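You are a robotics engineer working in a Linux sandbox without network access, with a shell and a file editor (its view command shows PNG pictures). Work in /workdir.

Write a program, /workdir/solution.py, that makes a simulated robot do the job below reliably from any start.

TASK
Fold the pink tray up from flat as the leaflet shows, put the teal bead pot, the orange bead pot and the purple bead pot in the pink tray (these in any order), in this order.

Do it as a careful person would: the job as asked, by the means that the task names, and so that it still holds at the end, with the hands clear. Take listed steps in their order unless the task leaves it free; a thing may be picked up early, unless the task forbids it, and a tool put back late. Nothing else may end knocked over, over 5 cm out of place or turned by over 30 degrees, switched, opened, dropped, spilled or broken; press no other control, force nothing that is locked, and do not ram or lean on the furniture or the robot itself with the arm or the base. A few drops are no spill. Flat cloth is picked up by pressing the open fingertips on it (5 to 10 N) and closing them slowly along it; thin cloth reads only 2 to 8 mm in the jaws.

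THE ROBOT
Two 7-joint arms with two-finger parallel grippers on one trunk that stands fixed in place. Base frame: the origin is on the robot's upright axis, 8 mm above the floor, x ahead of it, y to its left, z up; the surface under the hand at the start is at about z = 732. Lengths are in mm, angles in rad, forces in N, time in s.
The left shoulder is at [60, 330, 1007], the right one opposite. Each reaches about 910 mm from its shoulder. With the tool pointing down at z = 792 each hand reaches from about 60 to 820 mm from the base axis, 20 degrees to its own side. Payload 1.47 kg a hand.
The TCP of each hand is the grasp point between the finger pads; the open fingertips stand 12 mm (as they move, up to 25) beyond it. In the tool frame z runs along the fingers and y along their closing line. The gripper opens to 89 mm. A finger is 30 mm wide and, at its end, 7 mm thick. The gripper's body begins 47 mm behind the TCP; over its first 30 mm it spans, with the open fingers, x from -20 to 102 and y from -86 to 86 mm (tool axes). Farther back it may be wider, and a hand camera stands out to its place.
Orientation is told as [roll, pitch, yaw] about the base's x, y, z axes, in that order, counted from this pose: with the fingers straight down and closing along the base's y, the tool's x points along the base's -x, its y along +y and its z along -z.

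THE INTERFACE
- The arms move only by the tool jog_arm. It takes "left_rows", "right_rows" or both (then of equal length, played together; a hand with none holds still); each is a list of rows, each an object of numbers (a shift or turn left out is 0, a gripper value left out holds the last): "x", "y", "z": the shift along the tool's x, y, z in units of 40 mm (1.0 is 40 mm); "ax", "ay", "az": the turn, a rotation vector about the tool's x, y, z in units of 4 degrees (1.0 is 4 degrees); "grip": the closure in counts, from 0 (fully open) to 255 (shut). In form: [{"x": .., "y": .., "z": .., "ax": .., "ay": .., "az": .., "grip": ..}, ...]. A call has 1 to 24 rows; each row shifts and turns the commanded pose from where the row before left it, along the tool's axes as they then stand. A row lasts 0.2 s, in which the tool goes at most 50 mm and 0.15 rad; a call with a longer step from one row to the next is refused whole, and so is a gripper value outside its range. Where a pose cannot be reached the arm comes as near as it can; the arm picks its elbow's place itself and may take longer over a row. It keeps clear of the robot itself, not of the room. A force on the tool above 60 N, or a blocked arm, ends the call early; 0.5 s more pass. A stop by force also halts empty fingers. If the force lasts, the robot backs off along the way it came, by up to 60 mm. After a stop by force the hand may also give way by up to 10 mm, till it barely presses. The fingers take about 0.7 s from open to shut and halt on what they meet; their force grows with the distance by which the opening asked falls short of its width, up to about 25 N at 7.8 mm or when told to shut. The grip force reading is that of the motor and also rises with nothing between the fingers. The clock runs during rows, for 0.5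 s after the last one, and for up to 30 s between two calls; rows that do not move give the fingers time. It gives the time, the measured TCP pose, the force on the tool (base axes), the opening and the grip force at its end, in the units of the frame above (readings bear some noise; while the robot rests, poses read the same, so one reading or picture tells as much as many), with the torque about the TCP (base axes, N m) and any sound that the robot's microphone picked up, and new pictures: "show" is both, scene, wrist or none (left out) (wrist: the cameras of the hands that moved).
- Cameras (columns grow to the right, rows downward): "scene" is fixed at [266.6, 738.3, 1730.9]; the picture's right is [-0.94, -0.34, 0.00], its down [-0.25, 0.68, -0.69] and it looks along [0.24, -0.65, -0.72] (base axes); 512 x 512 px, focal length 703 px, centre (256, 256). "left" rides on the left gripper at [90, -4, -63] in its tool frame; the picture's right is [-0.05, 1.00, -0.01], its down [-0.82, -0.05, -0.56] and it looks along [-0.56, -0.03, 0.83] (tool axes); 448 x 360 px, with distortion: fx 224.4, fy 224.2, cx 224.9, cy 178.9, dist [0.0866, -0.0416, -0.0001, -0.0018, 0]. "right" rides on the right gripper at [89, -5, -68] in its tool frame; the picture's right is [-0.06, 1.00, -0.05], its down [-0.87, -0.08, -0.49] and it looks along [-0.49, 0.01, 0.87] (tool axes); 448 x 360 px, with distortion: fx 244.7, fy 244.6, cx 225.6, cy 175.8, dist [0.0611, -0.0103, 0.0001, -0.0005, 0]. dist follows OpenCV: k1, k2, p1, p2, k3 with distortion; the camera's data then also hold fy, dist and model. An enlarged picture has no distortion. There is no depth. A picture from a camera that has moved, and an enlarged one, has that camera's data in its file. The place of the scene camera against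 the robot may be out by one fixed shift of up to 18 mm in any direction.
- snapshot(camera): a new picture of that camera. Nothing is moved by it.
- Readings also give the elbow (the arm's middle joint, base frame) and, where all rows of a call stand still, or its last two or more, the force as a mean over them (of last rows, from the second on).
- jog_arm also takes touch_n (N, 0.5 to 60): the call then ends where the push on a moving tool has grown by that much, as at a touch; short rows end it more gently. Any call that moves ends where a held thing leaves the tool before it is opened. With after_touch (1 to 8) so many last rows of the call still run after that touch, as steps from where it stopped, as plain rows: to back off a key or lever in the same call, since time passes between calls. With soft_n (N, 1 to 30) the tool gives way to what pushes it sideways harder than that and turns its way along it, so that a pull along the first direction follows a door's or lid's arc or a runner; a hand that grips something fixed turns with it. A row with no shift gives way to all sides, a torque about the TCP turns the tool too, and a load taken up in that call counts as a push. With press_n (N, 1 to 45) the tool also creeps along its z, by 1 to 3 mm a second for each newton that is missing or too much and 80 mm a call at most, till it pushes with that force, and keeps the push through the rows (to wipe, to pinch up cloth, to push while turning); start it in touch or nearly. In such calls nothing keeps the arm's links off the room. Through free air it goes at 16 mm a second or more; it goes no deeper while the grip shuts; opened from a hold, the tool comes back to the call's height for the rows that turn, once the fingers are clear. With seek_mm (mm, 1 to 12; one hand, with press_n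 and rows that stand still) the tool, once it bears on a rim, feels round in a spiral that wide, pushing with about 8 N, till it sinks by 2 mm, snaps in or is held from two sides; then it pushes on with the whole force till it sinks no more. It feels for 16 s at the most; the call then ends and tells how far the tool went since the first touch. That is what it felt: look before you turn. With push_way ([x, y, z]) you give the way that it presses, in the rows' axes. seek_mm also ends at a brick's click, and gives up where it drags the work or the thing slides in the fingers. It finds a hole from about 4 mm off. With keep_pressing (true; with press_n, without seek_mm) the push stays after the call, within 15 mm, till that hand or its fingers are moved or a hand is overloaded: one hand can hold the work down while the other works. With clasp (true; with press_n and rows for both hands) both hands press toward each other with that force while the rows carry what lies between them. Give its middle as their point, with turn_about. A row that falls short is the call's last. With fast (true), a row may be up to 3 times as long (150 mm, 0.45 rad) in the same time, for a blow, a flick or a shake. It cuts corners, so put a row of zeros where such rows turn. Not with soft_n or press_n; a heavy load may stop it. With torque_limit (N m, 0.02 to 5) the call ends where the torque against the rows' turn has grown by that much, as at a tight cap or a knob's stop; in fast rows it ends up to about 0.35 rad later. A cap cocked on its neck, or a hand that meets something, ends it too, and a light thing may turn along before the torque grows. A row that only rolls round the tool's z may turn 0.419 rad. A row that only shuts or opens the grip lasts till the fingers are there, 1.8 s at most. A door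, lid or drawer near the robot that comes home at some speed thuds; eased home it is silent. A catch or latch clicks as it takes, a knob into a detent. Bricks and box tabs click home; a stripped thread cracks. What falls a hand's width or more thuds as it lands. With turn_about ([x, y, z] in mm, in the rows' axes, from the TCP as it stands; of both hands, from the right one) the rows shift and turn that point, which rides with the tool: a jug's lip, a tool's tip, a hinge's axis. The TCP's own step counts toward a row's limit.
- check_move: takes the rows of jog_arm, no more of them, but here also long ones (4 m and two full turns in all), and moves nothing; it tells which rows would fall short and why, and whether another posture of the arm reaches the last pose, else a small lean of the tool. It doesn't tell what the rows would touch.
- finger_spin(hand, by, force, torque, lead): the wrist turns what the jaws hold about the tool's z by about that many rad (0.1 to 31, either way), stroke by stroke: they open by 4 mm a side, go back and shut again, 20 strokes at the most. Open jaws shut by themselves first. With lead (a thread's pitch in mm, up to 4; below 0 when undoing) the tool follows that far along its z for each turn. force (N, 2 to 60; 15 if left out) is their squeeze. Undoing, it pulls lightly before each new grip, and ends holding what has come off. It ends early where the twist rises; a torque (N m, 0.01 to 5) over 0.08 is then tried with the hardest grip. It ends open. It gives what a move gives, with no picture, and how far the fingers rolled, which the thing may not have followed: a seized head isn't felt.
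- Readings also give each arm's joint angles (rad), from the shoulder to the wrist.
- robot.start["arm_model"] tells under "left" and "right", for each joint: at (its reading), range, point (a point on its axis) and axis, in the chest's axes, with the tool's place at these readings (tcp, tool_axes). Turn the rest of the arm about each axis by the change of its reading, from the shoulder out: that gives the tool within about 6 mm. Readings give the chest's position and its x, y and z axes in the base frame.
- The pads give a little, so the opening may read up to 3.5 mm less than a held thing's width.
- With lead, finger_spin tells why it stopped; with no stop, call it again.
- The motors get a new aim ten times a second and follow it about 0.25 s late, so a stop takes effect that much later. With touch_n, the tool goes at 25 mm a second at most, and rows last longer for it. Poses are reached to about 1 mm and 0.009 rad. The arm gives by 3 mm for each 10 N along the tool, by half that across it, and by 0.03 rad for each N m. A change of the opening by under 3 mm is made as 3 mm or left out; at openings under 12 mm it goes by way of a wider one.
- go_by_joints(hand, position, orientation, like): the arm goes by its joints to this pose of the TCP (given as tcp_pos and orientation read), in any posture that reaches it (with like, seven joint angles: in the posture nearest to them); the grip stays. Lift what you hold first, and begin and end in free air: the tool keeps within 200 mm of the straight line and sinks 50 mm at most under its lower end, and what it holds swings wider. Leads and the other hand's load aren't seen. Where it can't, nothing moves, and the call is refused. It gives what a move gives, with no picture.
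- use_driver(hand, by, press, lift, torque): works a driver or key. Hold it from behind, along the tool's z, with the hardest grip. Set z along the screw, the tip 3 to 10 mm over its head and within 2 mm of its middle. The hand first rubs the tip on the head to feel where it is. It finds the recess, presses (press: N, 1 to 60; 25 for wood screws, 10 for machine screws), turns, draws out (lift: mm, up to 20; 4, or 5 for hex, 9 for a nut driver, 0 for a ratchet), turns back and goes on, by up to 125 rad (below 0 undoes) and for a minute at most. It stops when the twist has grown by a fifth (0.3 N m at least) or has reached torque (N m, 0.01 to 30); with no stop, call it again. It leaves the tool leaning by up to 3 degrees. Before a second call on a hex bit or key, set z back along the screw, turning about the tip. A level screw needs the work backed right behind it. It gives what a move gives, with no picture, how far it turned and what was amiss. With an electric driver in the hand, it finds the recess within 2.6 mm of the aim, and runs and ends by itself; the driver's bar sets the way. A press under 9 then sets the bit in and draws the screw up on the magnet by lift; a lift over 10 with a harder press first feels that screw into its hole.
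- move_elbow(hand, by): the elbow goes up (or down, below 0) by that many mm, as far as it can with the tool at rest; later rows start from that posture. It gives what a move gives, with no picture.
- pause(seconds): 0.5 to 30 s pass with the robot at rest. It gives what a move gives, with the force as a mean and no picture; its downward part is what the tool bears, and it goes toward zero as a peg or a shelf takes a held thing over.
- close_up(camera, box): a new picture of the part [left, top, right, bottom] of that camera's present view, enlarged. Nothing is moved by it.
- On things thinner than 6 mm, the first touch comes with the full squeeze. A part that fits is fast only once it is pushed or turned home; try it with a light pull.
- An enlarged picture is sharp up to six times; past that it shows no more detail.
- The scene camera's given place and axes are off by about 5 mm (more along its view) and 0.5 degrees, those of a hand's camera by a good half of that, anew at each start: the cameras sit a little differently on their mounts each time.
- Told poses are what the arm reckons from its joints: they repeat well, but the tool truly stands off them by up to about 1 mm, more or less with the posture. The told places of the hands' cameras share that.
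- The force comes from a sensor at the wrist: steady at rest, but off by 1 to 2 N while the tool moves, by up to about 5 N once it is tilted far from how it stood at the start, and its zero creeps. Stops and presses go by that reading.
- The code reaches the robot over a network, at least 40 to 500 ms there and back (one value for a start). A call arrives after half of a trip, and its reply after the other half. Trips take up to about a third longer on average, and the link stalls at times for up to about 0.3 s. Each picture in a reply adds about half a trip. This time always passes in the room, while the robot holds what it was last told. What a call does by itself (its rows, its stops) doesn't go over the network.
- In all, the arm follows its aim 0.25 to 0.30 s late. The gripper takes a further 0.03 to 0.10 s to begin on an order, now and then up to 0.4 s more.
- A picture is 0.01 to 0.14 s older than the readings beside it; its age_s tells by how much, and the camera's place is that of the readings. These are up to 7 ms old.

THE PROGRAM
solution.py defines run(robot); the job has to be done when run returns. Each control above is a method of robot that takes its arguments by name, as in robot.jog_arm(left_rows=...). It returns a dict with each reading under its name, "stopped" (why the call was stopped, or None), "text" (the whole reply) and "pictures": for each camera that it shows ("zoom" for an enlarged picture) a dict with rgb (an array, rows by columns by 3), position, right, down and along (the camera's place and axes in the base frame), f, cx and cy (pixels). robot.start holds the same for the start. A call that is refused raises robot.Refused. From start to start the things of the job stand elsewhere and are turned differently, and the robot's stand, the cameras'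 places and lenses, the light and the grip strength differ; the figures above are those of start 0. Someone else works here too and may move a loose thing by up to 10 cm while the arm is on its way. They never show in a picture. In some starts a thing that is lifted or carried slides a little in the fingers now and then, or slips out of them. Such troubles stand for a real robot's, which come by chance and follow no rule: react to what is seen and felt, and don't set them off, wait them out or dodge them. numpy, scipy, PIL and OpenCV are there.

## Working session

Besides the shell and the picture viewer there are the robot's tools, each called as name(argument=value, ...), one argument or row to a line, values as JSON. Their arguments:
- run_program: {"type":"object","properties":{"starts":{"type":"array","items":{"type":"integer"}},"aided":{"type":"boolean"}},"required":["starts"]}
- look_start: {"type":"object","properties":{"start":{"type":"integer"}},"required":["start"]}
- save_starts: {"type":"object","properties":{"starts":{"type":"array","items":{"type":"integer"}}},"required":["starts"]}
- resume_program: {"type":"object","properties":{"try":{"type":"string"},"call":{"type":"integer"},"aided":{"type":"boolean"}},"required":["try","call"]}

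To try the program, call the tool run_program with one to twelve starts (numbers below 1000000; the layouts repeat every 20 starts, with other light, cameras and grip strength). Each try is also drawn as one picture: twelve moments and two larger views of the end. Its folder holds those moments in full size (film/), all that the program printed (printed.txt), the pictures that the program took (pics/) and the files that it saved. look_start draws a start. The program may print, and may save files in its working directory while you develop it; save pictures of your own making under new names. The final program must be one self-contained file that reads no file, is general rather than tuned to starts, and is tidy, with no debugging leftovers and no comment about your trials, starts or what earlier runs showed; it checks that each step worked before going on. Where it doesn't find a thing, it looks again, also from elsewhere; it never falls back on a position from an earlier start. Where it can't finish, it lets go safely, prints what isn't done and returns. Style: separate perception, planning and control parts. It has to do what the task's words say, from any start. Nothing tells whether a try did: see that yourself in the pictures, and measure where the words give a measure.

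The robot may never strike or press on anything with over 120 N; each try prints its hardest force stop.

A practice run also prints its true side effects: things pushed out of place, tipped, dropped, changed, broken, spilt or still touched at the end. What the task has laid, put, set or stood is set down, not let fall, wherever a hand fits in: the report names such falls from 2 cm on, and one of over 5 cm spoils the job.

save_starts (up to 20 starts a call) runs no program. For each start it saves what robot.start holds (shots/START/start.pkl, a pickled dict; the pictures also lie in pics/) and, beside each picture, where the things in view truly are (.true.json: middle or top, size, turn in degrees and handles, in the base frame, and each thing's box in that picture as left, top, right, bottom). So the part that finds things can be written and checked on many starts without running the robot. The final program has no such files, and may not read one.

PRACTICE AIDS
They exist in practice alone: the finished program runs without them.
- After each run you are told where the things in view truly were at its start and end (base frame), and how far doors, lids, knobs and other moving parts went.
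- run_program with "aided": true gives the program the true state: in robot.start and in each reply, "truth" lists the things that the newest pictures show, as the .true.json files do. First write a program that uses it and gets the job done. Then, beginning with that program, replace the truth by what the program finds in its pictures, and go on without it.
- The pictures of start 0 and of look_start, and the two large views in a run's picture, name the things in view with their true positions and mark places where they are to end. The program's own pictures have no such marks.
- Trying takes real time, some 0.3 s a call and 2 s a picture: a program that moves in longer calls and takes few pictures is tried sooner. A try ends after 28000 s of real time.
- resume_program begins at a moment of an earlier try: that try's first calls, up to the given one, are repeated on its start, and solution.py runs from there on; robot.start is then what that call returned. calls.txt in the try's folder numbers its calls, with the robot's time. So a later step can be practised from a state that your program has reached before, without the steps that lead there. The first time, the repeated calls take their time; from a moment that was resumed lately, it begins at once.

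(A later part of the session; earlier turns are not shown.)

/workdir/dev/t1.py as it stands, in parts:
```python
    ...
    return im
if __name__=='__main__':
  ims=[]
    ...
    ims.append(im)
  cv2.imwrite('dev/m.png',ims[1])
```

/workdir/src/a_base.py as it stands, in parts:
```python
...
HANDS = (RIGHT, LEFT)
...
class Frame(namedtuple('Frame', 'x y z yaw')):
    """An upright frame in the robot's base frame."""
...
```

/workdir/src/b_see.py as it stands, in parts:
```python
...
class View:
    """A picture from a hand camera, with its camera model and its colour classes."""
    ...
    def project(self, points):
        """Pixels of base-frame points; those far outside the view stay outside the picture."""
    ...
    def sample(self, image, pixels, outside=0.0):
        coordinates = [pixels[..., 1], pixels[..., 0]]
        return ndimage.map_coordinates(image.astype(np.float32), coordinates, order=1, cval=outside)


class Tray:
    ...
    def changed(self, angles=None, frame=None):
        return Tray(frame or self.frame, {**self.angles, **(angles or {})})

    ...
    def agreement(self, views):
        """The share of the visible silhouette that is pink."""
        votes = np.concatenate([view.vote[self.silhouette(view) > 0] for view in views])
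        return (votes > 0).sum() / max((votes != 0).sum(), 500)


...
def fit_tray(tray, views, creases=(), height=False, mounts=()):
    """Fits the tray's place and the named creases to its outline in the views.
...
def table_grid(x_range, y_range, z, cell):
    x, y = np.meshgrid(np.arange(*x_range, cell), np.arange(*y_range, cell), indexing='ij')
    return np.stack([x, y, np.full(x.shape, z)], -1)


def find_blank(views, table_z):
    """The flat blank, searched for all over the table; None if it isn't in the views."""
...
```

run_program(
  starts=[100,101,102,103,104,105,106,107,108,109],
  aided=true,
)

```text
start 100: the program ran to its end; ended at 39 s after 19 calls; force stops 0; side effects: none; picture: runs/042_start100/film.png
truly, at the start (base frame, mm): pink tray middle [575.0, 68.0, 732.0], turned 65.0 degrees; bead pot middle [626.0, -194.0, 762.0], turned -170.0 degrees; pink tray inside top [572.0, 70.0, 733.0], turned 65.0 degrees; bead pot middle [591.0, -268.0, 762.0], turned 69.0 degrees; bead pot middle [529.0, -314.0, 762.0], turned -66.0 degrees; pot board middle [582.0, -260.0, 737.0], turned 144.0 degrees; pink tray left inner wall middle [505.0, -86.0, 732.0], turned to -0.0 degrees (shut 90.0, open 0.0); pink tray back wall middle [501.0, 102.0, 732.0], turned to -0.0 degrees (shut 90.0, open 0.0); pink tray left wall top middle [515.0, -63.0, 732.0], turned to -0.0 degrees (shut 90.0, open 0.0); pink tray left outer wall middle [526.0, -40.0, 732.0], turned to 0.0 degrees (shut 90.0, open 0.0); pink tray left front ear middle [599.0, -73.0, 732.0], turned to -0.0 degrees (shut 90.0, open 0.0); pink tray left back ear middle [453.0, -7.0, 732.0], turned to 0.0 degrees (shut 90.0, open 0.0); pink tray right back ear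 middle [552.0, 209.0, 732.0], turned to -0.0 degrees (shut 90.0, open 0.0); spray bottle middle [656.0, -493.0, 866.0], turned -91.0 degrees; pink tray right outer wall middle [625.0, 176.0, 732.0], turned to 0.0 degrees (shut 90.0, open 0.0); pink tray right wall top middle [636.0, 199.0, 732.0], turned to -0.0 degrees (shut 90.0, open 0.0)
truly, at the end (base frame, mm): pink tray middle [575.0, 68.0, 732.0], turned 65.0 degrees; bead pot middle [626.0, -194.0, 762.0], turned -170.0 degrees; pink tray inside top [572.0, 70.0, 733.0], turned 65.0 degrees; bead pot middle [591.0, -268.0, 762.0], turned 69.0 degrees; bead pot middle [529.0, -314.0, 762.0], turned -66.0 degrees; pot board middle [582.0, -260.0, 737.0], turned 144.0 degrees; pink tray right back ear middle [552.0, 209.0, 732.0], turned to -0.0 degrees (shut 90.0, open 0.0); pink tray left front ear middle [599.0, -73.0, 732.0], turned to -0.0 degrees (shut 90.0, open 0.0); pink tray left inner wall middle [505.0, -86.0, 732.0], turned to -0.0 degrees (shut 90.0, open 0.0); spray bottle middle [656.0, -493.0, 866.0], turned -91.0 degrees; pink tray left wall top middle [515.0, -63.0, 732.0], turned to -0.0 degrees (shut 90.0, open 0.0); pink tray right outer wall middle [625.0, 176.0, 732.0], turned to 0.0 degrees (shut 90.0, open 0.0); pink tray right wall top middle [636.0, 199.0, 732.0], turned to -0.0 degrees (shut 90.0, open 0.0); pink tray right inner wall middle [646.0, 222.0, 732.0], turned to -0.0 degrees (shut 90.0, open 0.0); pink tray back wall middle [501.0, 102.0, 732.0], turned to -0.0 degrees (shut 90.0, open 0.0); pink tray left outer wall middle [526.0, -40.0, 732.0], turned to 0.0 degrees (shut 90.0, open 0.0)
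truly, parts that move: pink tray left inner wall turns from 90 (shut) to 0 (open) degrees: -0 at the start, -0 to -0 on the way, -0 at the end; pink tray back wall turns from 90 (shut) to 0 (open) degrees: -0 at the start, -0 to -0 on the way, -0 at the end; pink tray left wall top turns from 90 (shut) to 0 (open) degrees: -0 at the start, -0 to -0 on the way, -0 at the end; pink tray left outer wall turns from 90 (shut) to 0 (open) degrees: 0 at the start, 0 to 0 on the way, 0 at the end; pink tray left front ear turns from 90 (shut) to 0 (open) degrees: -0 at the start, -0 to -0 on the way, -0 at the end; pink tray left back ear turns from 90 (shut) to 0 (open) degrees: 0 at the start, 0 to 0 on the way, 0 at the end; pink tray right back ear turns from 90 (shut) to 0 (open) degrees: -0 at the start, -0 to -0 on the way, -0 at the end; pink tray right outer wall turns from 90 (shut) to 0 (open) degrees: 0 at the start, 0 to 0 on the way, 0 at the end

start 101: the program ran to its end; ended at 29 s after 19 calls; force stops 0; side effects: none; picture: runs/042_start101/film.png
truly, at the start (base frame, mm): pink tray middle [429.0, 90.0, 742.0], turned -109.0 degrees; bead pot middle [452.0, -106.0, 771.0], turned 94.0 degrees; pink tray inside top [433.0, 89.0, 743.0], turned -109.0 degrees; bead pot middle [434.0, -187.0, 771.0], turned 171.0 degrees; bead pot middle [454.0, -258.0, 770.0], turned -139.0 degrees; pink tray left outer wall middle [469.0, 202.0, 742.0], turned to 0.0 degrees (shut 90.0, open 0.0); pink tray left wall top middle [477.0, 226.0, 742.0], turned to -0.0 degrees (shut 90.0, open 0.0); pink tray left front ear middle [393.0, 229.0, 742.0], turned to -0.0 degrees (shut 90.0, open 0.0); pink tray front wall middle [352.0, 117.0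, 742.0], turned to -0.0 degrees (shut 90.0, open 0.0); pink tray left inner wall middle [485.0, 249.0, 742.0], turned to -0.0 degrees (shut 90.0, open 0.0); pink tray left back ear middle [544.0, 175.0, 742.0], turned to 0.0 degrees (shut 90.0, open 0.0); gift tray leaflet middle [671.0, 170.0, 874.0], turned -95.0 degrees; pink tray back wall middle [506.0, 63.0, 742.0], turned to -0.0 degrees (shut 90.0, open 0.0); pot board middle [448.0, -185.0, 748.0], turned -177.0 degrees; pink tray right outer wall middle [389.0, -22.0, 742.0], turned to -0.0 degrees (shut 90.0, open 0.0); pink tray right front ear middle [314.0, 5.0, 742.0], turned to -0.0 degrees (shut 90.0, open 0.0)
truly, at the end (base frame, mm): pink tray middle [429.0, 90.0, 742.0], turned -109.0 degrees; bead pot middle [452.0, -106.0, 771.0], turned 94.0 degrees; pink tray inside top [433.0, 89.0, 743.0], turned -109.0 degrees; bead pot middle [434.0, -187.0, 771.0], turned 171.0 degrees; bead pot middle [454.0, -258.0, 770.0], turned -139.0 degrees; pot board middle [448.0, -185.0, 748.0], turned -177.0 degrees; pink tray right inner wall middle [373.0, -70.0, 742.0], turned to 0.0 degrees (shut 90.0, open 0.0); pink tray right back ear middle [465.0, -49.0, 742.0], turned to -0.0 degrees (shut 90.0, open 0.0); pink tray right wall top middle [381.0, -46.0, 742.0], turned to 0.0 degrees (shut 90.0, open 0.0); pink tray right outer wall middle [389.0, -22.0, 742.0], turned to -0.0 degrees (shut 90.0, open 0.0); wire jig plate middle [654.0, -205.0, 749.0], turned -38.0 degrees; pink tray left front ear middle [393.0, 229.0, 742.0], turned to -0.0 degrees (shut 90.0, open 0.0); pink tray left wall top middle [477.0, 226.0, 742.0], turned to -0.0 degrees (shut 90.0, open 0.0); pink tray left inner wall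 middle [485.0, 249.0, 742.0], turned to -0.0 degrees (shut 90.0, open 0.0); pink tray left outer wall middle [469.0, 202.0, 742.0], turned to 0.0 degrees (shut 90.0, open 0.0); pink tray right front ear middle [314.0, 5.0, 742.0], turned to -0.0 degrees (shut 90.0, open 0.0)
truly, parts that move: pink tray left outer wall turns from 90 (shut) to 0 (open) degrees: 0 at the start, 0 to 0 on the way, 0 at the end; pink tray left wall top turns from 90 (shut) to 0 (open) degrees: -0 at the start, -0 to -0 on the way, -0 at the end; pink tray left front ear turns from 90 (shut) to 0 (open) degrees: -0 at the start, -0 to -0 on the way, -0 at the end; pink tray front wall turns from 90 (shut) to 0 (open) degrees: -0 at the start, -0 to -0 on the way, -0 at the end; pink tray left inner wall turns from 90 (shut) to 0 (open) degrees: -0 at the start, -0 to -0 on the way, -0 at the end; pink tray left back ear turns from 90 (shut) to 0 (open) degrees: 0 at the start, 0 to 0 on the way, 0 at the end; pink tray back wall turns from 90 (shut) to 0 (open) degrees: -0 at the start, -0 to -0 on the way, -0 at the end; pink tray right outer wall turns from 90 (shut) to 0 (open) degrees: -0 at the start, -0 to -0 on the way, -0 at the end

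start 102: the program ran to its end; ended at 32 s after 19 calls; force stops 0; side effects: none; picture: runs/042_start102/film.png
truly, at the start (base frame, mm): pink tray middle [557.0, 156.0, 750.0], turned 160.0 degrees; bead pot middle [685.0, -247.0, 777.0], turned -78.0 degrees; pink tray inside top [556.0, 153.0, 751.0], turned 160.0 degrees; bead pot middle [595.0, -190.0, 777.0], turned -43.0 degrees; bead pot middle [525.0, -144.0, 777.0], turned -179.0 degrees; pink tray right back ear middle [418.0, 122.0, 750.0], turned to -0.0 degrees (shut 90.0, open 0.0); pink tray right outer wall middle [446.0, 197.0, 750.0], turned to 0.0 degrees (shut 90.0, open 0.0); pink tray right wall top middle [422.0, 206.0, 750.0], turned to -0.0 degrees (shut 90.0, open 0.0); pink tray right inner wall middle [398.0, 215.0, 750.0], turned to -0.0 degrees (shut 90.0, open 0.0); pink tray back wall middle [529.0, 80.0, 750.0], turned to -0.0 degrees (shut 90.0, open 0.0); pink tray right front ear middle [473.0, 272.0, 750.0], turned to -0.0 degrees (shut 90.0, open 0.0); pink tray front wall middle [585.0, 233.0, 750.0], turned to -0.0 degrees (shut 90.0, open 0.0); bottle of distilled water middle [519.0, -413.0, 844.0], turned 41.0 degrees; pink tray left back ear middle [641.0, 40.0, 750.0], turned to 0.0 degrees (shut 90.0, open 0.0); pot board middle [601.0, -194.0, 754.0], turned 66.0 degrees; pink tray left outer wall middle [669.0, 116.0, 750.0], turned to 0.0 degrees (shut 90.0, open 0.0)
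truly, at the end (base frame, mm): pink tray middle [557.0, 156.0, 750.0], turned 160.0 degrees; bead pot middle [685.0, -247.0, 777.0], turned -78.0 degrees; pink tray inside top [556.0, 153.0, 751.0], turned 160.0 degrees; bead pot middle [595.0, -190.0, 777.0], turned -43.0 degrees; bead pot middle [525.0, -144.0, 777.0], turned -179.0 degrees; pot board middle [601.0, -194.0, 754.0], turned 66.0 degrees; bottle of distilled water middle [519.0, -413.0, 844.0], turned 41.0 degrees; pink tray right front ear middle [473.0, 272.0, 750.0], turned to -0.0 degrees (shut 90.0, open 0.0); pink tray front wall middle [585.0, 233.0, 750.0], turned to -0.0 degrees (shut 90.0, open 0.0); pink tray right outer wall middle [446.0, 197.0, 750.0], turned to 0.0 degrees (shut 90.0, open 0.0); pink tray right wall top middle [422.0, 206.0, 750.0], turned to -0.0 degrees (shut 90.0, open 0.0); pink tray left back ear middle [641.0, 40.0, 750.0], turned to 0.0 degrees (shut 90.0, open 0.0); pink tray right inner wall middle [398.0, 215.0, 750.0], turned to -0.0 degrees (shut 90.0, open 0.0); pink tray back wall middle [529.0, 80.0, 750.0], turned to -0.0 degrees (shut 90.0, open 0.0); pink tray left front ear middle [696.0, 191.0, 750.0], turned to -0.0 degrees (shut 90.0, open 0.0); pink tray right back ear middle [418.0, 122.0, 750.0], turned to -0.0 degrees (shut 90.0, open 0.0)
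truly, parts that move: pink tray right back ear turns from 90 (shut) to 0 (open) degrees: -0 at the start, -0 to -0 on the way, -0 at the end; pink tray right outer wall turns from 90 (shut) to 0 (open) degrees: 0 at the start, 0 to 0 on the way, 0 at the end; pink tray right wall top turns from 90 (shut) to 0 (open) degrees: -0 at the start, -0 to -0 on the way, -0 at the end; pink tray right inner wall turns from 90 (shut) to 0 (open) degrees: -0 at the start, -0 to -0 on the way, -0 at the end; pink tray back wall turns from 90 (shut) to 0 (open) degrees: -0 at the start, -0 to -0 on the way, -0 at the end; pink tray right front ear turns from 90 (shut) to 0 (open) degrees: -0 at the start, -0 to -0 on the way, -0 at the end; pink tray front wall turns from 90 (shut) to 0 (open) degrees: -0 at the start, -0 to -0 on the way, -0 at the end; pink tray left back ear turns from 90 (shut) to 0 (open) degrees: 0 at the start, 0 to 0 on the way, 0 at the end

start 103: the program ran to its end; ended at 36 s after 19 calls; force stops 0; side effects: none; picture: runs/042_start103/film.png
truly, at the start (base frame, mm): pink tray middle [485.0, 144.0, 744.0], turned -62.0 degrees; bead pot middle [470.0, -168.0, 774.0], turned 100.0 degrees; pink tray inside top [489.0, 146.0, 745.0], turned -62.0 degrees; bead pot middle [539.0, -216.0, 774.0], turned -63.0 degrees; bead pot middle [612.0, -247.0, 774.0], turned -69.0 degrees; pink tray left outer wall middle [429.0, 249.0, 744.0], turned to 0.0 degrees (shut 90.0, open 0.0); pink tray left front ear middle [359.0, 211.0, 744.0], turned to -0.0 degrees (shut 90.0, open 0.0); pink tray front wall middle [413.0, 105.0, 744.0], turned to -0.0 degrees (shut 90.0, open 0.0); pink tray left wall top middle [418.0,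 271.0, 744.0], turned to -0.0 degrees (shut 90.0, open 0.0); pink tray left inner wall middle [406.0, 293.0, 744.0], turned to -0.0 degrees (shut 90.0, open 0.0); pink tray left back ear middle [500.0, 286.0, 744.0], turned to 0.0 degrees (shut 90.0, open 0.0); pink tray back wall middle [557.0, 182.0, 744.0], turned to -0.0 degrees (shut 90.0, open 0.0); pot board middle [535.0, -203.0, 749.0], turned -125.0 degrees; pink tray right outer wall middle [541.0, 39.0, 744.0], turned to 0.0 degrees (shut 90.0, open 0.0); pink tray right front ear middle [471.0, 1.0, 744.0], turned to -0.0 degrees (shut 90.0, open 0.0); pink tray right wall top middle [553.0, 16.0, 744.0], turned to -0.0 degrees (shut 90.0, open 0.0)
truly, at the end (base frame, mm): pink tray middle [485.0, 144.0, 744.0], turned -62.0 degrees; bead pot middle [470.0, -168.0, 774.0], turned 100.0 degrees; pink tray inside top [489.0, 146.0, 745.0], turned -62.0 degrees; bead pot middle [539.0, -216.0, 774.0], turned -63.0 degrees; bead pot middle [612.0, -247.0, 774.0], turned -69.0 degrees; pot board middle [535.0, -203.0, 749.0], turned -125.0 degrees; pink tray left inner wall middle [406.0, 293.0, 744.0], turned to -0.0 degrees (shut 90.0, open 0.0); pink tray left wall top middle [418.0, 271.0, 744.0], turned to -0.0 degrees (shut 90.0, open 0.0); pink tray left back ear middle [500.0, 286.0, 744.0], turned to 0.0 degrees (shut 90.0, open 0.0); pink tray left outer wall middle [429.0, 249.0, 744.0], turned to 0.0 degrees (shut 90.0, open 0.0); pink tray right inner wall middle [565.0, -6.0, 744.0], turned to -0.0 degrees (shut 90.0, open 0.0); pink tray left front ear middle [359.0, 211.0, 744.0], turned to -0.0 degrees (shut 90.0, open 0.0); pink tray right front ear middle [471.0, 1.0, 744.0], turned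 to -0.0 degrees (shut 90.0, open 0.0); pink tray right wall top middle [553.0, 16.0, 744.0], turned to -0.0 degrees (shut 90.0, open 0.0); pink tray back wall middle [557.0, 182.0, 744.0], turned to -0.0 degrees (shut 90.0, open 0.0); pink tray right outer wall middle [541.0, 39.0, 744.0], turned to 0.0 degrees (shut 90.0, open 0.0)
truly, parts that move: pink tray left outer wall turns from 90 (shut) to 0 (open) degrees: 0 at the start, 0 to 0 on the way, 0 at the end; pink tray left front ear turns from 90 (shut) to 0 (open) degrees: -0 at the start, -0 to -0 on the way, -0 at the end; pink tray front wall turns from 90 (shut) to 0 (open) degrees: -0 at the start, -0 to -0 on the way, -0 at the end; pink tray left wall top turns from 90 (shut) to 0 (open) degrees: -0 at the start, -0 to -0 on the way, -0 at the end; pink tray left inner wall turns from 90 (shut) to 0 (open) degrees: -0 at the start, -0 to -0 on the way, -0 at the end; pink tray left back ear turns from 90 (shut) to 0 (open) degrees: 0 at the start, 0 to 0 on the way, 0 at the end; pink tray back wall turns from 90 (shut) to 0 (open) degrees: -0 at the start, -0 to -0 on the way, -0 at the end; pink tray right outer wall turns from 90 (shut) to 0 (open) degrees: 0 at the start, 0 to 0 on the way, 0 at the end

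start 104: the program ran to its end; ended at 32 s after 19 calls; force stops 0; side effects: none; picture: runs/042_start104/film.png
truly, at the start (base frame, mm): pink tray middle [485.0, 154.0, 743.0], turned -90.0 degrees; bead pot middle [376.0, -142.0, 773.0], turned -54.0 degrees; pink tray inside top [489.0, 154.0, 744.0], turned -90.0 degrees; bead pot middle [452.0, -140.0, 773.0], turned -89.0 degrees; bead pot middle [544.0, -145.0, 773.0], turned -119.0 degrees; pot board middle [456.0, -133.0, 748.0], turned -90.0 degrees; pink tray left front ear middle [404.0, 273.0, 743.0], turned to -0.0 degrees (shut 90.0, open 0.0); pink tray left outer wall middle [484.0, 273.0, 743.0], turned to 0.0 degrees (shut 90.0, open 0.0); pink tray left wall top middle [484.0, 298.0, 743.0], turned to -0.0 degrees (shut 90.0, open 0.0); pink tray front wall middle [403.0, 154.0, 743.0], turned to -0.0 degrees (shut 90.0, open 0.0); pink tray left inner wall middle [484.0, 323.0, 743.0], turned to -0.0 degrees (shut 90.0, open 0.0); pink tray left back ear middle [564.0, 273.0, 743.0], turned to 0.0 degrees (shut 90.0, open 0.0); pink tray back wall middle [566.0, 154.0, 743.0], turned to -0.0 degrees (shut 90.0, open 0.0); pink tray right inner wall middle [485.0, -15.0, 743.0], turned to -0.0 degrees (shut 90.0, open 0.0); pink tray right wall top middle [485.0, 10.0, 743.0], turned to -0.0 degrees (shut 90.0, open 0.0); pink tray right front ear middle [405.0, 35.0, 743.0], turned to -0.0 degrees (shut 90.0, open 0.0)
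truly, at the end (base frame, mm): pink tray middle [485.0, 154.0, 743.0], turned -90.0 degrees; bead pot middle [376.0, -142.0, 773.0], turned -54.0 degrees; bead pot middle [452.0, -140.0, 773.0], turned -89.0 degrees; bead pot middle [544.0, -145.0, 773.0], turned -119.0 degrees; pot board middle [456.0, -133.0, 748.0], turned -90.0 degrees; pink tray right inner wall middle [485.0, -15.0, 743.0], turned to -0.0 degrees (shut 90.0, open 0.0); pink tray left inner wall middle [484.0, 323.0, 743.0], turned to -0.0 degrees (shut 90.0, open 0.0); pink tray left wall top middle [484.0, 298.0, 743.0], turned to -0.0 degrees (shut 90.0, open 0.0); pink tray left front ear middle [404.0, 273.0, 743.0], turned to -0.0 degrees (shut 90.0, open 0.0); pink tray left outer wall middle [484.0, 273.0, 743.0], turned to 0.0 degrees (shut 90.0, open 0.0); pink tray left back ear middle [564.0, 273.0, 743.0], turned to 0.0 degrees (shut 90.0, open 0.0); pink tray front wall middle [403.0, 154.0, 743.0], turned to -0.0 degrees (shut 90.0, open 0.0); pink tray back wall middle [566.0, 154.0, 743.0], turned to -0.0 degrees (shut 90.0, open 0.0); gift tray leaflet middle [730.0, 208.0, 875.0], turned -94.0 degrees; wire jig plate middle [790.0, -187.0, 750.0], turned -57.0 degrees; steel bench block middle [760.0, 547.0, 756.0], turned -38.0 degrees
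truly, parts that move: pink tray left front ear turns from 90 (shut) to 0 (open) degrees: -0 at the start, -0 to -0 on the way, -0 at the end; pink tray left outer wall turns from 90 (shut) to 0 (open) degrees: 0 at the start, 0 to 0 on the way, 0 at the end; pink tray left wall top turns from 90 (shut) to 0 (open) degrees: -0 at the start, -0 to -0 on the way, -0 at the end; pink tray front wall turns from 90 (shut) to 0 (open) degrees: -0 at the start, -0 to -0 on the way, -0 at the end; pink tray left inner wall turns from 90 (shut) to 0 (open) degrees: -0 at the start, -0 to -0 on the way, -0 at the end; pink tray left back ear turns from 90 (shut) to 0 (open) degrees: 0 at the start, 0 to 0 on the way, 0 at the end; pink tray back wall turns from 90 (shut) to 0 (open) degrees: -0 at the start, -0 to -0 on the way, -0 at the end; pink tray right inner wall turns from 90 (shut) to 0 (open) degrees: -0 at the start, -0 to -0 on the way, -0 at the end

start 105: the program ran to its end; ended at 29 s after 19 calls; force stops 0; side effects: none; picture: runs/042_start105/film.png
truly, at the start (base frame, mm): pink tray middle [430.0, 145.0, 750.0], turned -62.0 degrees; bead pot middle [317.0, -108.0, 778.0], turned -174.0 degrees; pink tray inside top [434.0, 147.0, 751.0], turned -62.0 degrees; bead pot middle [363.0, -156.0, 778.0], turned -101.0 degrees; bead pot middle [436.0, -188.0, 778.0], turned 134.0 degrees; pot board middle [371.0, -148.0, 755.0], turned -127.0 degrees; pink tray right front ear middle [416.0, 3.0, 750.0], turned to -0.0 degrees (shut 90.0, open 0.0); pink tray right inner wall middle [511.0, -4.0, 750.0], turned to -0.0 degrees (shut 90.0, open 0.0); pink tray right wall top middle [499.0, 18.0, 750.0], turned to -0.0 degrees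 (shut 90.0, open 0.0); pink tray left outer wall middle [374.0, 250.0, 750.0], turned to 0.0 degrees (shut 90.0, open 0.0); pink tray left wall top middle [362.0, 272.0, 750.0], turned to -0.0 degrees (shut 90.0, open 0.0); pink tray back wall middle [502.0, 184.0, 750.0], turned to -0.0 degrees (shut 90.0, open 0.0); pink tray left back ear middle [444.0, 288.0, 750.0], turned to 0.0 degrees (shut 90.0, open 0.0); pink tray right outer wall middle [487.0, 40.0, 750.0], turned to 0.0 degrees (shut 90.0, open 0.0); pink tray left inner wall middle [350.0, 294.0, 750.0], turned to -0.0 degrees (shut 90.0, open 0.0); pink tray front wall middle [359.0, 106.0, 750.0], turned to -0.0 degrees (shut 90.0, open 0.0)
truly, at the end (base frame, mm): pink tray middle [430.0, 145.0, 750.0], turned -62.0 degrees; bead pot middle [317.0, -108.0, 778.0], turned -174.0 degrees; pink tray inside top [434.0, 147.0, 751.0], turned -62.0 degrees; bead pot middle [363.0, -156.0, 778.0], turned -101.0 degrees; bead pot middle [436.0, -188.0, 778.0], turned 134.0 degrees; pot board middle [371.0, -148.0, 755.0], turned -127.0 degrees; pink tray right front ear middle [416.0, 3.0, 750.0], turned to -0.0 degrees (shut 90.0, open 0.0); pink tray left inner wall middle [350.0, 294.0, 750.0], turned to -0.0 degrees (shut 90.0, open 0.0); pink tray left wall top middle [362.0, 272.0, 750.0], turned to -0.0 degrees (shut 90.0, open 0.0); pink tray left back ear middle [444.0, 288.0, 750.0], turned to 0.0 degrees (shut 90.0, open 0.0); pink tray left outer wall middle [374.0, 250.0, 750.0], turned to 0.0 degrees (shut 90.0, open 0.0); pink tray right inner wall middle [511.0, -4.0, 750.0], turned to -0.0 degrees (shut 90.0, open 0.0); pink tray left front ear middle [304.0, 212.0, 750.0], turned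 to -0.0 degrees (shut 90.0, open 0.0); pink tray right outer wall middle [487.0, 40.0, 750.0], turned to 0.0 degrees (shut 90.0, open 0.0); pink tray back wall middle [502.0, 184.0, 750.0], turned to -0.0 degrees (shut 90.0, open 0.0); pink tray front wall middle [359.0, 106.0, 750.0], turned to -0.0 degrees (shut 90.0, open 0.0)
truly, parts that move: pink tray right front ear turns from 90 (shut) to 0 (open) degrees: -0 at the start, -0 to -0 on the way, -0 at the end; pink tray right inner wall turns from 90 (shut) to 0 (open) degrees: -0 at the start, -0 to -0 on the way, -0 at the end; pink tray right wall top turns from 90 (shut) to 0 (open) degrees: -0 at the start, -0 to -0 on the way, -0 at the end; pink tray left outer wall turns from 90 (shut) to 0 (open) degrees: 0 at the start, 0 to 0 on the way, 0 at the end; pink tray left wall top turns from 90 (shut) to 0 (open) degrees: -0 at the start, -0 to -0 on the way, -0 at the end; pink tray back wall turns from 90 (shut) to 0 (open) degrees: -0 at the start, -0 to -0 on the way, -0 at the end; pink tray left back ear turns from 90 (shut) to 0 (open) degrees: 0 at the start, 0 to 0 on the way, 0 at the end; pink tray right outer wall turns from 90 (shut) to 0 (open) degrees: 0 at the start, 0 to 0 on the way, 0 at the end

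start 106: the program ran to its end; ended at 37 s after 19 calls; force stops 0; side effects: none; picture: runs/042_start106/film.png
truly, at the start (base frame, mm): pink tray middle [644.0, 171.0, 742.0], turned 69.0 degrees; bead pot middle [469.0, -139.0, 770.0], turned 138.0 degrees; pink tray inside top [640.0, 173.0, 743.0], turned 69.0 degrees; bead pot middle [465.0, -204.0, 770.0], turned 91.0 degrees; bead pot middle [451.0, -295.0, 770.0], turned 28.0 degrees; pink tray back wall middle [567.0, 200.0, 742.0], turned to -0.0 degrees (shut 90.0, open 0.0); pink tray left back ear middle [527.0, 88.0, 742.0], turned to 0.0 degrees (shut 90.0, open 0.0); pink tray right back ear middle [611.0, 311.0, 742.0], turned to -0.0 degrees (shut 90.0, open 0.0); pink tray left outer wall middle [602.0, 60.0, 742.0], turned to 0.0 degrees (shut 90.0, open 0.0); pink tray right outer wall middle [686.0, 283.0, 742.0], turned to 0.0 degrees (shut 90.0, open 0.0); pink tray left wall top middle [593.0, 36.0, 742.0], turned to -0.0 degrees (shut 90.0, open 0.0); pot board middle [465.0, -213.0, 747.0], turned 177.0 degrees; pink tray right wall top middle [695.0, 306.0, 742.0], turned to -0.0 degrees (shut 90.0, open 0.0); pink tray left inner wall middle [584.0, 13.0, 742.0], turned to -0.0 degrees (shut 90.0, open 0.0); pink tray front wall middle [720.0, 143.0, 742.0], turned to -0.0 degrees (shut 90.0, open 0.0); pink tray right inner wall middle [703.0, 330.0, 742.0], turned to -0.0 degrees (shut 90.0, open 0.0)
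truly, at the end (base frame, mm): pink tray middle [644.0, 171.0, 742.0], turned 69.0 degrees; bead pot middle [469.0, -139.0, 770.0], turned 138.0 degrees; pink tray inside top [640.0, 173.0, 743.0], turned 69.0 degrees; bead pot middle [465.0, -204.0, 770.0], turned 91.0 degrees; bead pot middle [451.0, -295.0, 770.0], turned 28.0 degrees; pot board middle [465.0, -213.0, 747.0], turned 177.0 degrees; glue bottle middle [428.0, -429.0, 829.0], turned -115.0 degrees; pink tray right back ear middle [611.0, 311.0, 742.0], turned to -0.0 degrees (shut 90.0, open 0.0); bottle of distilled water middle [664.0, -415.0, 837.0], turned 72.0 degrees; pink tray back wall middle [567.0, 200.0, 742.0], turned to -0.0 degrees (shut 90.0, open 0.0); pink tray right outer wall middle [686.0, 283.0, 742.0], turned to 0.0 degrees (shut 90.0, open 0.0); pink tray left inner wall middle [584.0, 13.0, 742.0], turned to -0.0 degrees (shut 90.0, open 0.0); pink tray right wall top middle [695.0, 306.0, 742.0], turned to -0.0 degrees (shut 90.0, open 0.0); pink tray right inner wall middle [703.0, 330.0, 742.0], turned to -0.0 degrees (shut 90.0, open 0.0); pink tray left back ear middle [527.0, 88.0, 742.0], turned to 0.0 degrees (shut 90.0, open 0.0); pink tray right front ear middle [761.0, 254.0, 742.0], turned to -0.0 degrees (shut 90.0, open 0.0)
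truly, parts that move: pink tray back wall turns from 90 (shut) to 0 (open) degrees: -0 at the start, -0 to -0 on the way, -0 at the end; pink tray left back ear turns from 90 (shut) to 0 (open) degrees: 0 at the start, 0 to 0 on the way, 0 at the end; pink tray right back ear turns from 90 (shut) to 0 (open) degrees: -0 at the start, -0 to -0 on the way, -0 at the end; pink tray left outer wall turns from 90 (shut) to 0 (open) degrees: 0 at the start, 0 to 0 on the way, 0 at the end; pink tray right outer wall turns from 90 (shut) to 0 (open) degrees: 0 at the start, 0 to 0 on the way, 0 at the end; pink tray left wall top turns from 90 (shut) to 0 (open) degrees: -0 at the start, -0 to -0 on the way, -0 at the end; pink tray right wall top turns from 90 (shut) to 0 (open) degrees: -0 at the start, -0 to -0 on the way, -0 at the end; pink tray left inner wall turns from 90 (shut) to 0 (open) degrees: -0 at the start, -0 to -0 on the way, -0 at the end

start 107: the program ran to its end; ended at 31 s after 19 calls; force stops 0; side effects: none; picture: runs/042_start107/film.png
truly, at the start (base frame, mm): pink tray middle [585.0, 98.0, 736.0], turned -87.0 degrees; bead pot middle [564.0, -162.0, 766.0], turned 33.0 degrees; pink tray inside top [589.0, 99.0, 737.0], turned -87.0 degrees; bead pot middle [589.0, -242.0, 766.0], turned 52.0 degrees; bead pot middle [583.0, -318.0, 766.0], turned 117.0 degrees; pink tray left front ear middle [499.0, 213.0, 736.0], turned to -0.0 degrees (shut 90.0, open 0.0); pink tray front wall middle [504.0, 94.0, 736.0], turned to -0.0 degrees (shut 90.0, open 0.0); pink tray left outer wall middle [579.0, 217.0, 736.0], turned to 0.0 degrees (shut 90.0, open 0.0); pink tray left wall top middle [578.0, 243.0,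 736.0], turned to -0.0 degrees (shut 90.0, open 0.0); pink tray left inner wall middle [576.0, 267.0, 736.0], turned to -0.0 degrees (shut 90.0, open 0.0); pink tray right front ear middle [512.0, -24.0, 736.0], turned to -0.0 degrees (shut 90.0, open 0.0); pink tray right outer wall middle [592.0, -20.0, 736.0], turned to 0.0 degrees (shut 90.0, open 0.0); pink tray left back ear middle [659.0, 221.0, 736.0], turned to 0.0 degrees (shut 90.0, open 0.0); pink tray back wall middle [667.0, 103.0, 736.0], turned to -0.0 degrees (shut 90.0, open 0.0); bottle of distilled water middle [474.0, -459.0, 831.0], turned -75.0 degrees; pink tray right wall top middle [593.0, -46.0, 736.0], turned to -0.0 degrees (shut 90.0, open 0.0)
truly, at the end (base frame, mm): pink tray middle [585.0, 98.0, 736.0], turned -87.0 degrees; bead pot middle [564.0, -162.0, 766.0], turned 33.0 degrees; bead pot middle [589.0, -242.0, 766.0], turned 52.0 degrees; bead pot middle [583.0, -318.0, 766.0], turned 117.0 degrees; pot board middle [583.0, -239.0, 742.0], turned -171.0 degrees; pink tray left inner wall middle [576.0, 267.0, 736.0], turned to -0.0 degrees (shut 90.0, open 0.0); pink tray left front ear middle [499.0, 213.0, 736.0], turned to -0.0 degrees (shut 90.0, open 0.0); pink tray left wall top middle [578.0, 243.0, 736.0], turned to -0.0 degrees (shut 90.0, open 0.0); bottle of distilled water middle [474.0, -459.0, 831.0], turned -75.0 degrees; pink tray left outer wall middle [579.0, 217.0, 736.0], turned to 0.0 degrees (shut 90.0, open 0.0); glue bottle middle [746.0, -432.0, 823.0], turned 47.0 degrees; pink tray left back ear middle [659.0, 221.0, 736.0], turned to 0.0 degrees (shut 90.0, open 0.0); pink tray front wall middle [504.0, 94.0, 736.0], turned to -0.0 degrees (shut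 90.0, open 0.0); pink tray back wall middle [667.0, 103.0, 736.0], turned to -0.0 degrees (shut 90.0, open 0.0); wire jig plate middle [906.0, -287.0, 743.0], turned -152.0 degrees; gift tray leaflet middle [848.0, 119.0, 868.0], turned -89.0 degrees
truly, parts that move: pink tray left front ear turns from 90 (shut) to 0 (open) degrees: -0 at the start, -0 to -0 on the way, -0 at the end; pink tray front wall turns from 90 (shut) to 0 (open) degrees: -0 at the start, -0 to -0 on the way, -0 at the end; pink tray left outer wall turns from 90 (shut) to 0 (open) degrees: 0 at the start, 0 to 0 on the way, 0 at the end; pink tray left wall top turns from 90 (shut) to 0 (open) degrees: -0 at the start, -0 to -0 on the way, -0 at the end; pink tray left inner wall turns from 90 (shut) to 0 (open) degrees: -0 at the start, -0 to -0 on the way, -0 at the end; pink tray right front ear turns from 90 (shut) to 0 (open) degrees: -0 at the start, -0 to -0 on the way, -0 at the end; pink tray right outer wall turns from 90 (shut) to 0 (open) degrees: 0 at the start, 0 to 0 on the way, 0 at the end; pink tray left back ear turns from 90 (shut) to 0 (open) degrees: 0 at the start, 0 to 0 on the way, 0 at the end

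start 108: the program ran to its end; ended at 33 s after 19 calls; force stops 0; side effects: none; picture: runs/042_start108/film.png
truly, at the start (base frame, mm): pink tray middle [440.0, 89.0, 743.0], turned -105.0 degrees; bead pot middle [417.0, -173.0, 773.0], turned -101.0 degrees; pink tray inside top [444.0, 88.0, 744.0], turned -105.0 degrees; bead pot middle [421.0, -241.0, 773.0], turned -143.0 degrees; bead pot middle [405.0, -318.0, 773.0], turned 119.0 degrees; pink tray left outer wall middle [471.0, 204.0, 743.0], turned to 0.0 degrees (shut 90.0, open 0.0); pink tray front wall middle [361.0, 110.0, 743.0], turned to -0.0 degrees (shut 90.0, open 0.0); pink tray back wall middle [519.0, 68.0, 743.0], turned to -0.0 degrees (shut 90.0, open 0.0); pink tray left wall top middle [477.0, 229.0, 743.0], turned to -0.0 degrees (shut 90.0, open 0.0); pink tray left front ear middle [394.0, 225.0, 743.0], turned to -0.0 degrees (shut 90.0, open 0.0); pink tray left back ear middle [548.0, 183.0, 743.0], turned to 0.0 degrees (shut 90.0, open 0.0); pink tray left inner wall middle [484.0, 253.0, 743.0], turned to -0.0 degrees (shut 90.0, open 0.0); pot board middle [409.0, -246.0, 749.0], turned -179.0 degrees; pink tray right outer wall middle [409.0, -26.0, 743.0], turned to 0.0 degrees (shut 90.0, open 0.0); pink tray right front ear middle [332.0, -5.0, 743.0], turned to -0.0 degrees (shut 90.0, open 0.0); gift tray leaflet middle [710.0, 98.0, 875.0], turned -103.0 degrees
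truly, at the end (base frame, mm): pink tray middle [440.0, 89.0, 743.0], turned -105.0 degrees; bead pot middle [417.0, -173.0, 773.0], turned -101.0 degrees; pink tray inside top [444.0, 88.0, 744.0], turned -105.0 degrees; bead pot middle [421.0, -241.0, 773.0], turned -143.0 degrees; bead pot middle [405.0, -318.0, 773.0], turned 119.0 degrees; pot board middle [409.0, -246.0, 749.0], turned -179.0 degrees; pink tray right inner wall middle [397.0, -74.0, 743.0], turned to -0.0 degrees (shut 90.0, open 0.0); pink tray left front ear middle [394.0, 225.0, 743.0], turned to -0.0 degrees (shut 90.0, open 0.0); pink tray right wall top middle [403.0, -50.0, 743.0], turned to -0.0 degrees (shut 90.0, open 0.0); pink tray left wall top middle [477.0, 229.0, 743.0], turned to -0.0 degrees (shut 90.0, open 0.0); pink tray left inner wall middle [484.0, 253.0, 743.0], turned to -0.0 degrees (shut 90.0, open 0.0); pink tray left outer wall middle [471.0, 204.0, 743.0], turned to 0.0 degrees (shut 90.0, open 0.0); pink tray right back ear middle [487.0, -46.0, 743.0], turned to -0.0 degrees (shut 90.0, open 0.0); pink tray right outer wall middle [409.0, -26.0, 743.0], turned to 0.0 degrees (shut 90.0, open 0.0); pink tray front wall middle [361.0, 110.0, 743.0], turned to -0.0 degrees (shut 90.0, open 0.0); bottle of distilled water middle [536.0, -508.0, 838.0], turned 179.0 degrees
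truly, parts that move: pink tray left outer wall turns from 90 (shut) to 0 (open) degrees: 0 at the start, 0 to 0 on the way, 0 at the end; pink tray front wall turns from 90 (shut) to 0 (open) degrees: -0 at the start, -0 to -0 on the way, -0 at the end; pink tray back wall turns from 90 (shut) to 0 (open) degrees: -0 at the start, -0 to -0 on the way, -0 at the end; pink tray left wall top turns from 90 (shut) to 0 (open) degrees: -0 at the start, -0 to -0 on the way, -0 at the end; pink tray left front ear turns from 90 (shut) to 0 (open) degrees: -0 at the start, -0 to -0 on the way, -0 at the end; pink tray left back ear turns from 90 (shut) to 0 (open) degrees: 0 at the start, 0 to 0 on the way, 0 at the end; pink tray left inner wall turns from 90 (shut) to 0 (open) degrees: -0 at the start, -0 to -0 on the way, -0 at the end; pink tray right outer wall turns from 90 (shut) to 0 (open) degrees: 0 at the start, 0 to 0 on the way, 0 at the end

start 109: the program ran to its end; ended at 30 s after 19 calls; force stops 0; side effects: none; picture: runs/042_start109/film.png
truly, at the start (base frame, mm): pink tray middle [508.0, 134.0, 739.0], turned -77.0 degrees; bead pot middle [568.0, -211.0, 768.0], turned 92.0 degrees; pink tray inside top [512.0, 135.0, 740.0], turned -77.0 degrees; bead pot middle [532.0, -283.0, 768.0], turned -56.0 degrees; bead pot middle [501.0, -345.0, 768.0], turned -178.0 degrees; pot board middle [542.0, -273.0, 743.0], turned 155.0 degrees; pink tray front wall middle [428.0, 115.0, 739.0], turned to -0.0 degrees (shut 90.0, open 0.0); pink tray right front ear middle [457.0, 0.0, 739.0], turned to -0.0 degrees (shut 90.0, open 0.0); pink tray left front ear middle [402.0, 231.0, 739.0], turned to -0.0 degrees (shut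 90.0, open 0.0); pink tray right outer wall middle [535.0, 18.0, 739.0], turned to 0.0 degrees (shut 90.0, open 0.0); pink tray left outer wall middle [480.0, 249.0, 739.0], turned to 0.0 degrees (shut 90.0, open 0.0); pink tray right wall top middle [541.0, -7.0, 739.0], turned to -0.0 degrees (shut 90.0, open 0.0); pink tray left wall top middle [474.0, 274.0, 739.0], turned to -0.0 degrees (shut 90.0, open 0.0); pink tray right inner wall middle [547.0, -31.0, 739.0], turned to -0.0 degrees (shut 90.0, open 0.0); pink tray back wall middle [587.0, 153.0, 739.0], turned to -0.0 degrees (shut 90.0, open 0.0); pink tray left inner wall middle [468.0, 298.0, 739.0], turned to -0.0 degrees (shut 90.0, open 0.0)
truly, at the end (base frame, mm): pink tray middle [508.0, 134.0, 739.0], turned -77.0 degrees; bead pot middle [568.0, -211.0, 768.0], turned 92.0 degrees; pink tray inside top [512.0, 135.0, 740.0], turned -77.0 degrees; bead pot middle [532.0, -283.0, 768.0], turned -56.0 degrees; bead pot middle [501.0, -345.0, 768.0], turned -178.0 degrees; pot board middle [542.0, -273.0, 743.0], turned 155.0 degrees; pink tray left inner wall middle [468.0, 298.0, 739.0], turned to -0.0 degrees (shut 90.0, open 0.0); pink tray left wall top middle [474.0, 274.0, 739.0], turned to -0.0 degrees (shut 90.0, open 0.0); pink tray left outer wall middle [480.0, 249.0, 739.0], turned to 0.0 degrees (shut 90.0, open 0.0); pink tray left back ear middle [558.0, 268.0, 739.0], turned to 0.0 degrees (shut 90.0, open 0.0); wire jig plate middle [754.0, -335.0, 745.0], turned -30.0 degrees; pink tray left front ear middle [402.0, 231.0, 739.0], turned to -0.0 degrees (shut 90.0, open 0.0); pink tray right inner wall middle [547.0, -31.0, 739.0], turned to -0.0 degrees (shut 90.0, open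 0.0); pink tray back wall middle [587.0, 153.0, 739.0], turned to -0.0 degrees (shut 90.0, open 0.0); pink tray front wall middle [428.0, 115.0, 739.0], turned to -0.0 degrees (shut 90.0, open 0.0); pink tray right wall top middle [541.0, -7.0, 739.0], turned to -0.0 degrees (shut 90.0, open 0.0)
truly, parts that move: pink tray front wall turns from 90 (shut) to 0 (open) degrees: -0 at the start, -0 to -0 on the way, -0 at the end; pink tray right front ear turns from 90 (shut) to 0 (open) degrees: -0 at the start, -0 to -0 on the way, -0 at the end; pink tray left front ear turns from 90 (shut) to 0 (open) degrees: -0 at the start, -0 to -0 on the way, -0 at the end; pink tray right outer wall turns from 90 (shut) to 0 (open) degrees: 0 at the start, 0 to 0 on the way, 0 at the end; pink tray left outer wall turns from 90 (shut) to 0 (open) degrees: 0 at the start, 0 to 0 on the way, 0 at the end; pink tray right wall top turns from 90 (shut) to 0 (open) degrees: -0 at the start, -0 to -0 on the way, -0 at the end; pink tray left wall top turns from 90 (shut) to 0 (open) degrees: -0 at the start, -0 to -0 on the way, -0 at the end; pink tray right inner wall turns from 90 (shut) to 0 (open) degrees: -0 at the start, -0 to -0 on the way, -0 at the end
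```

```bash
cd /workdir; cat > dev/t3.py <<'E'
import sys,pickle,time,glob
exec(''.join(open(f).read() for f in sorted(glob.glob('src/*.py'))))
np.set_printoptions(precision=1,suppress=True,linewidth=200)
def load(s):
    log,T=pickle.load(open(glob.glob(f'runs/*_start{s}/log.pkl')[0],'rb'))
    M={h:np.zeros(6) for h in HANDS}
    V=[View(p,M[h]) for tag,h,p in log]
    things=list({(t['name'],tuple(t.get('centre',t.get('top')))):t for v in T.values() for t in v}.values())
    return V,M,things
def true_frame(things):
    P=[t['centre'] for t in things if t['name'].startswith('pink tray') and 'centre' in t]
    t=[t for t in things if t['name']=='pink tray'][0]
    return Frame(*t['centre'][:2],t['centre'][2]-.75,t['yaw']%180-90)
def ortho(V,G):
    acc=[]
    for v in V:
        px=v.project(G); im=np.stack([v.sample(v.rgb[...,c],px,np.nan) for c in range(3)],-1)
        im[v.sample(ndimage.binary_dilation(v.dark,iterations=3),px)>0]=np.nan; acc.append(im*170/v.table_level)
    return np.nan_to_num(np.nanmedian(acc,0)).clip(0,255).astype(np.uint8)[...,::-1].copy()
if __name__=='__main__':
  import warnings; warnings.simplefilter('ignore')
  ims=[]
  for s in range(100,110):
    V,M,things=load(s); F=true_frame(things)
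    tr=find_blank(V[:2],735.); a=np.array(tr.frame)-F
    tr=fit_tray(tr,V[:8],height=True,mounts=list(M.values())); b=np.array(tr.frame)-F
    tr=fit_tray(tr.changed(frame=tr.frame._replace(z=F.z)),V[:8],mounts=list(M.values()))
    print(s,a,b,np.array(tr.frame)-F,*M.values(),[round(tr.agreement([v]),2) for v in V[:8:2]])
    ims.append(ortho(V[:8],table_grid((150,950),(-450,550),F.z,2.5))[::-1,::-1])
  cv2.imwrite('dev/m.png',np.vstack([np.hstack(ims[:5]),np.hstack(ims[5:])]))
E
python3 dev/t3.py | sed 's/np.float64//g'
```

```text
100 [ 1.6 -3.3  0.3  0.6] [ 0.5 -0.5  6.   0.5] [ 0.5 -0.5  0.   0.5] [ 0.1  1.6  6.4  0.2 -0.1  0. ] [ 1.  -1.7  8.7  0.1  0.1 -0.2] [(0.98), (0.99), (0.99), (0.99)]
101 [-0.2  3.7 10.9 -1.1] [-1.1  0.6  2.5 -0.4] [-1.1  0.6  0.  -0.4] [-2.1 -3.1  3.8 -0.5  0.   0.1] [-2.2 -0.4 -3.1 -0.   0.2  0.3] [(0.92), (0.92), (0.94), (0.9)]
102 [ 1.9  1.3  2.2 -0.3] [ 0.6  0.9  1.8 -0.2] [ 0.6  0.9  0.  -0.2] [-0.4 -2.4  2.4 -0.  -0.2  0.3] [-0.  -0.3 -2.   0.   0.1 -0. ] [(0.97), (0.99), (0.85), (0.98)]
103 [ 0.6 -3.6 -6.5 -0.3] [-0.1 -0.8  2.7 -0.1] [-0.1 -0.8  0.  -0. ] [-2.7  0.3  3.8  0.4  0.4  0.3] [-0.5 -2.6  0.7  0.1  0.4 -0.1] [(0.97), (0.99), (0.99), (0.98)]
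104 [-2.4  2.8  9.1  0.2] [-1.1  0.5  6.2  0.1] [-1.   0.5  0.   0.1] [ 0.3 -3.6  4.2 -0.4  0.  -0.2] [ 0.9  0.5  6.4 -0.2 -0.  -0.1] [(0.96), (0.99), (0.93), (0.98)]
105 [-2.2 -1.9 -1.1  0.1] [-0.1 -0.3  2.5  0.3] [-0.1 -0.3  0.   0.3] [-3.3 -1.3 -0.9  0.2  0.2  0.1] [-1.2 -1.8  4.  -0.1  0.  -0. ] [(0.97), (0.98), (0.99), (0.99)]
106 [-0.5  2.4 10.3  0.1] [-1.5 -0.3  5.3  0.4] [-1.3 -0.3  0.   0.3] [-2.3 -0.6  4.3  0.1  0.2 -0. ] [-1.2 -0.3  5.6 -0.2  0.3 -0.1] [(0.82), (0.68), (0.17), (0.0)]
107 [-0.5 -0.3  3.6 -1.1] [-1.  -0.2  5.  -0.1] [-0.9 -0.1  0.  -0.1] [-2.7 -2.   0.8 -0.1  0.4  0.2] [-1.7 -2.6  5.2 -0.1  0.3 -0.1] [(0.95), (0.98), (0.99), (0.99)]
108 [-3.  -2.6  7.   0.3] [-0.9  0.5  1.5  0.1] [-0.9  0.5  0.   0.1] [-0.5 -3.1 -1.4 -0.3 -0.  -0.1] [ 2.6 -2.3 -2.2 -0.5 -0.  -0.2] [(0.97), (0.98), (0.98), (0.99)]
109 [0.  3.9 3.1 0.3] [-1.  -0.6  6.2  0.4] [-1.  -0.5  0.   0.5] [-0.6  2.1  9.4  0.1 -0.2  0.3] [-1.3  0.2 10.3  0.   0.1 -0. ] [(0.96), (0.99), (0.99), (0.98)]
```

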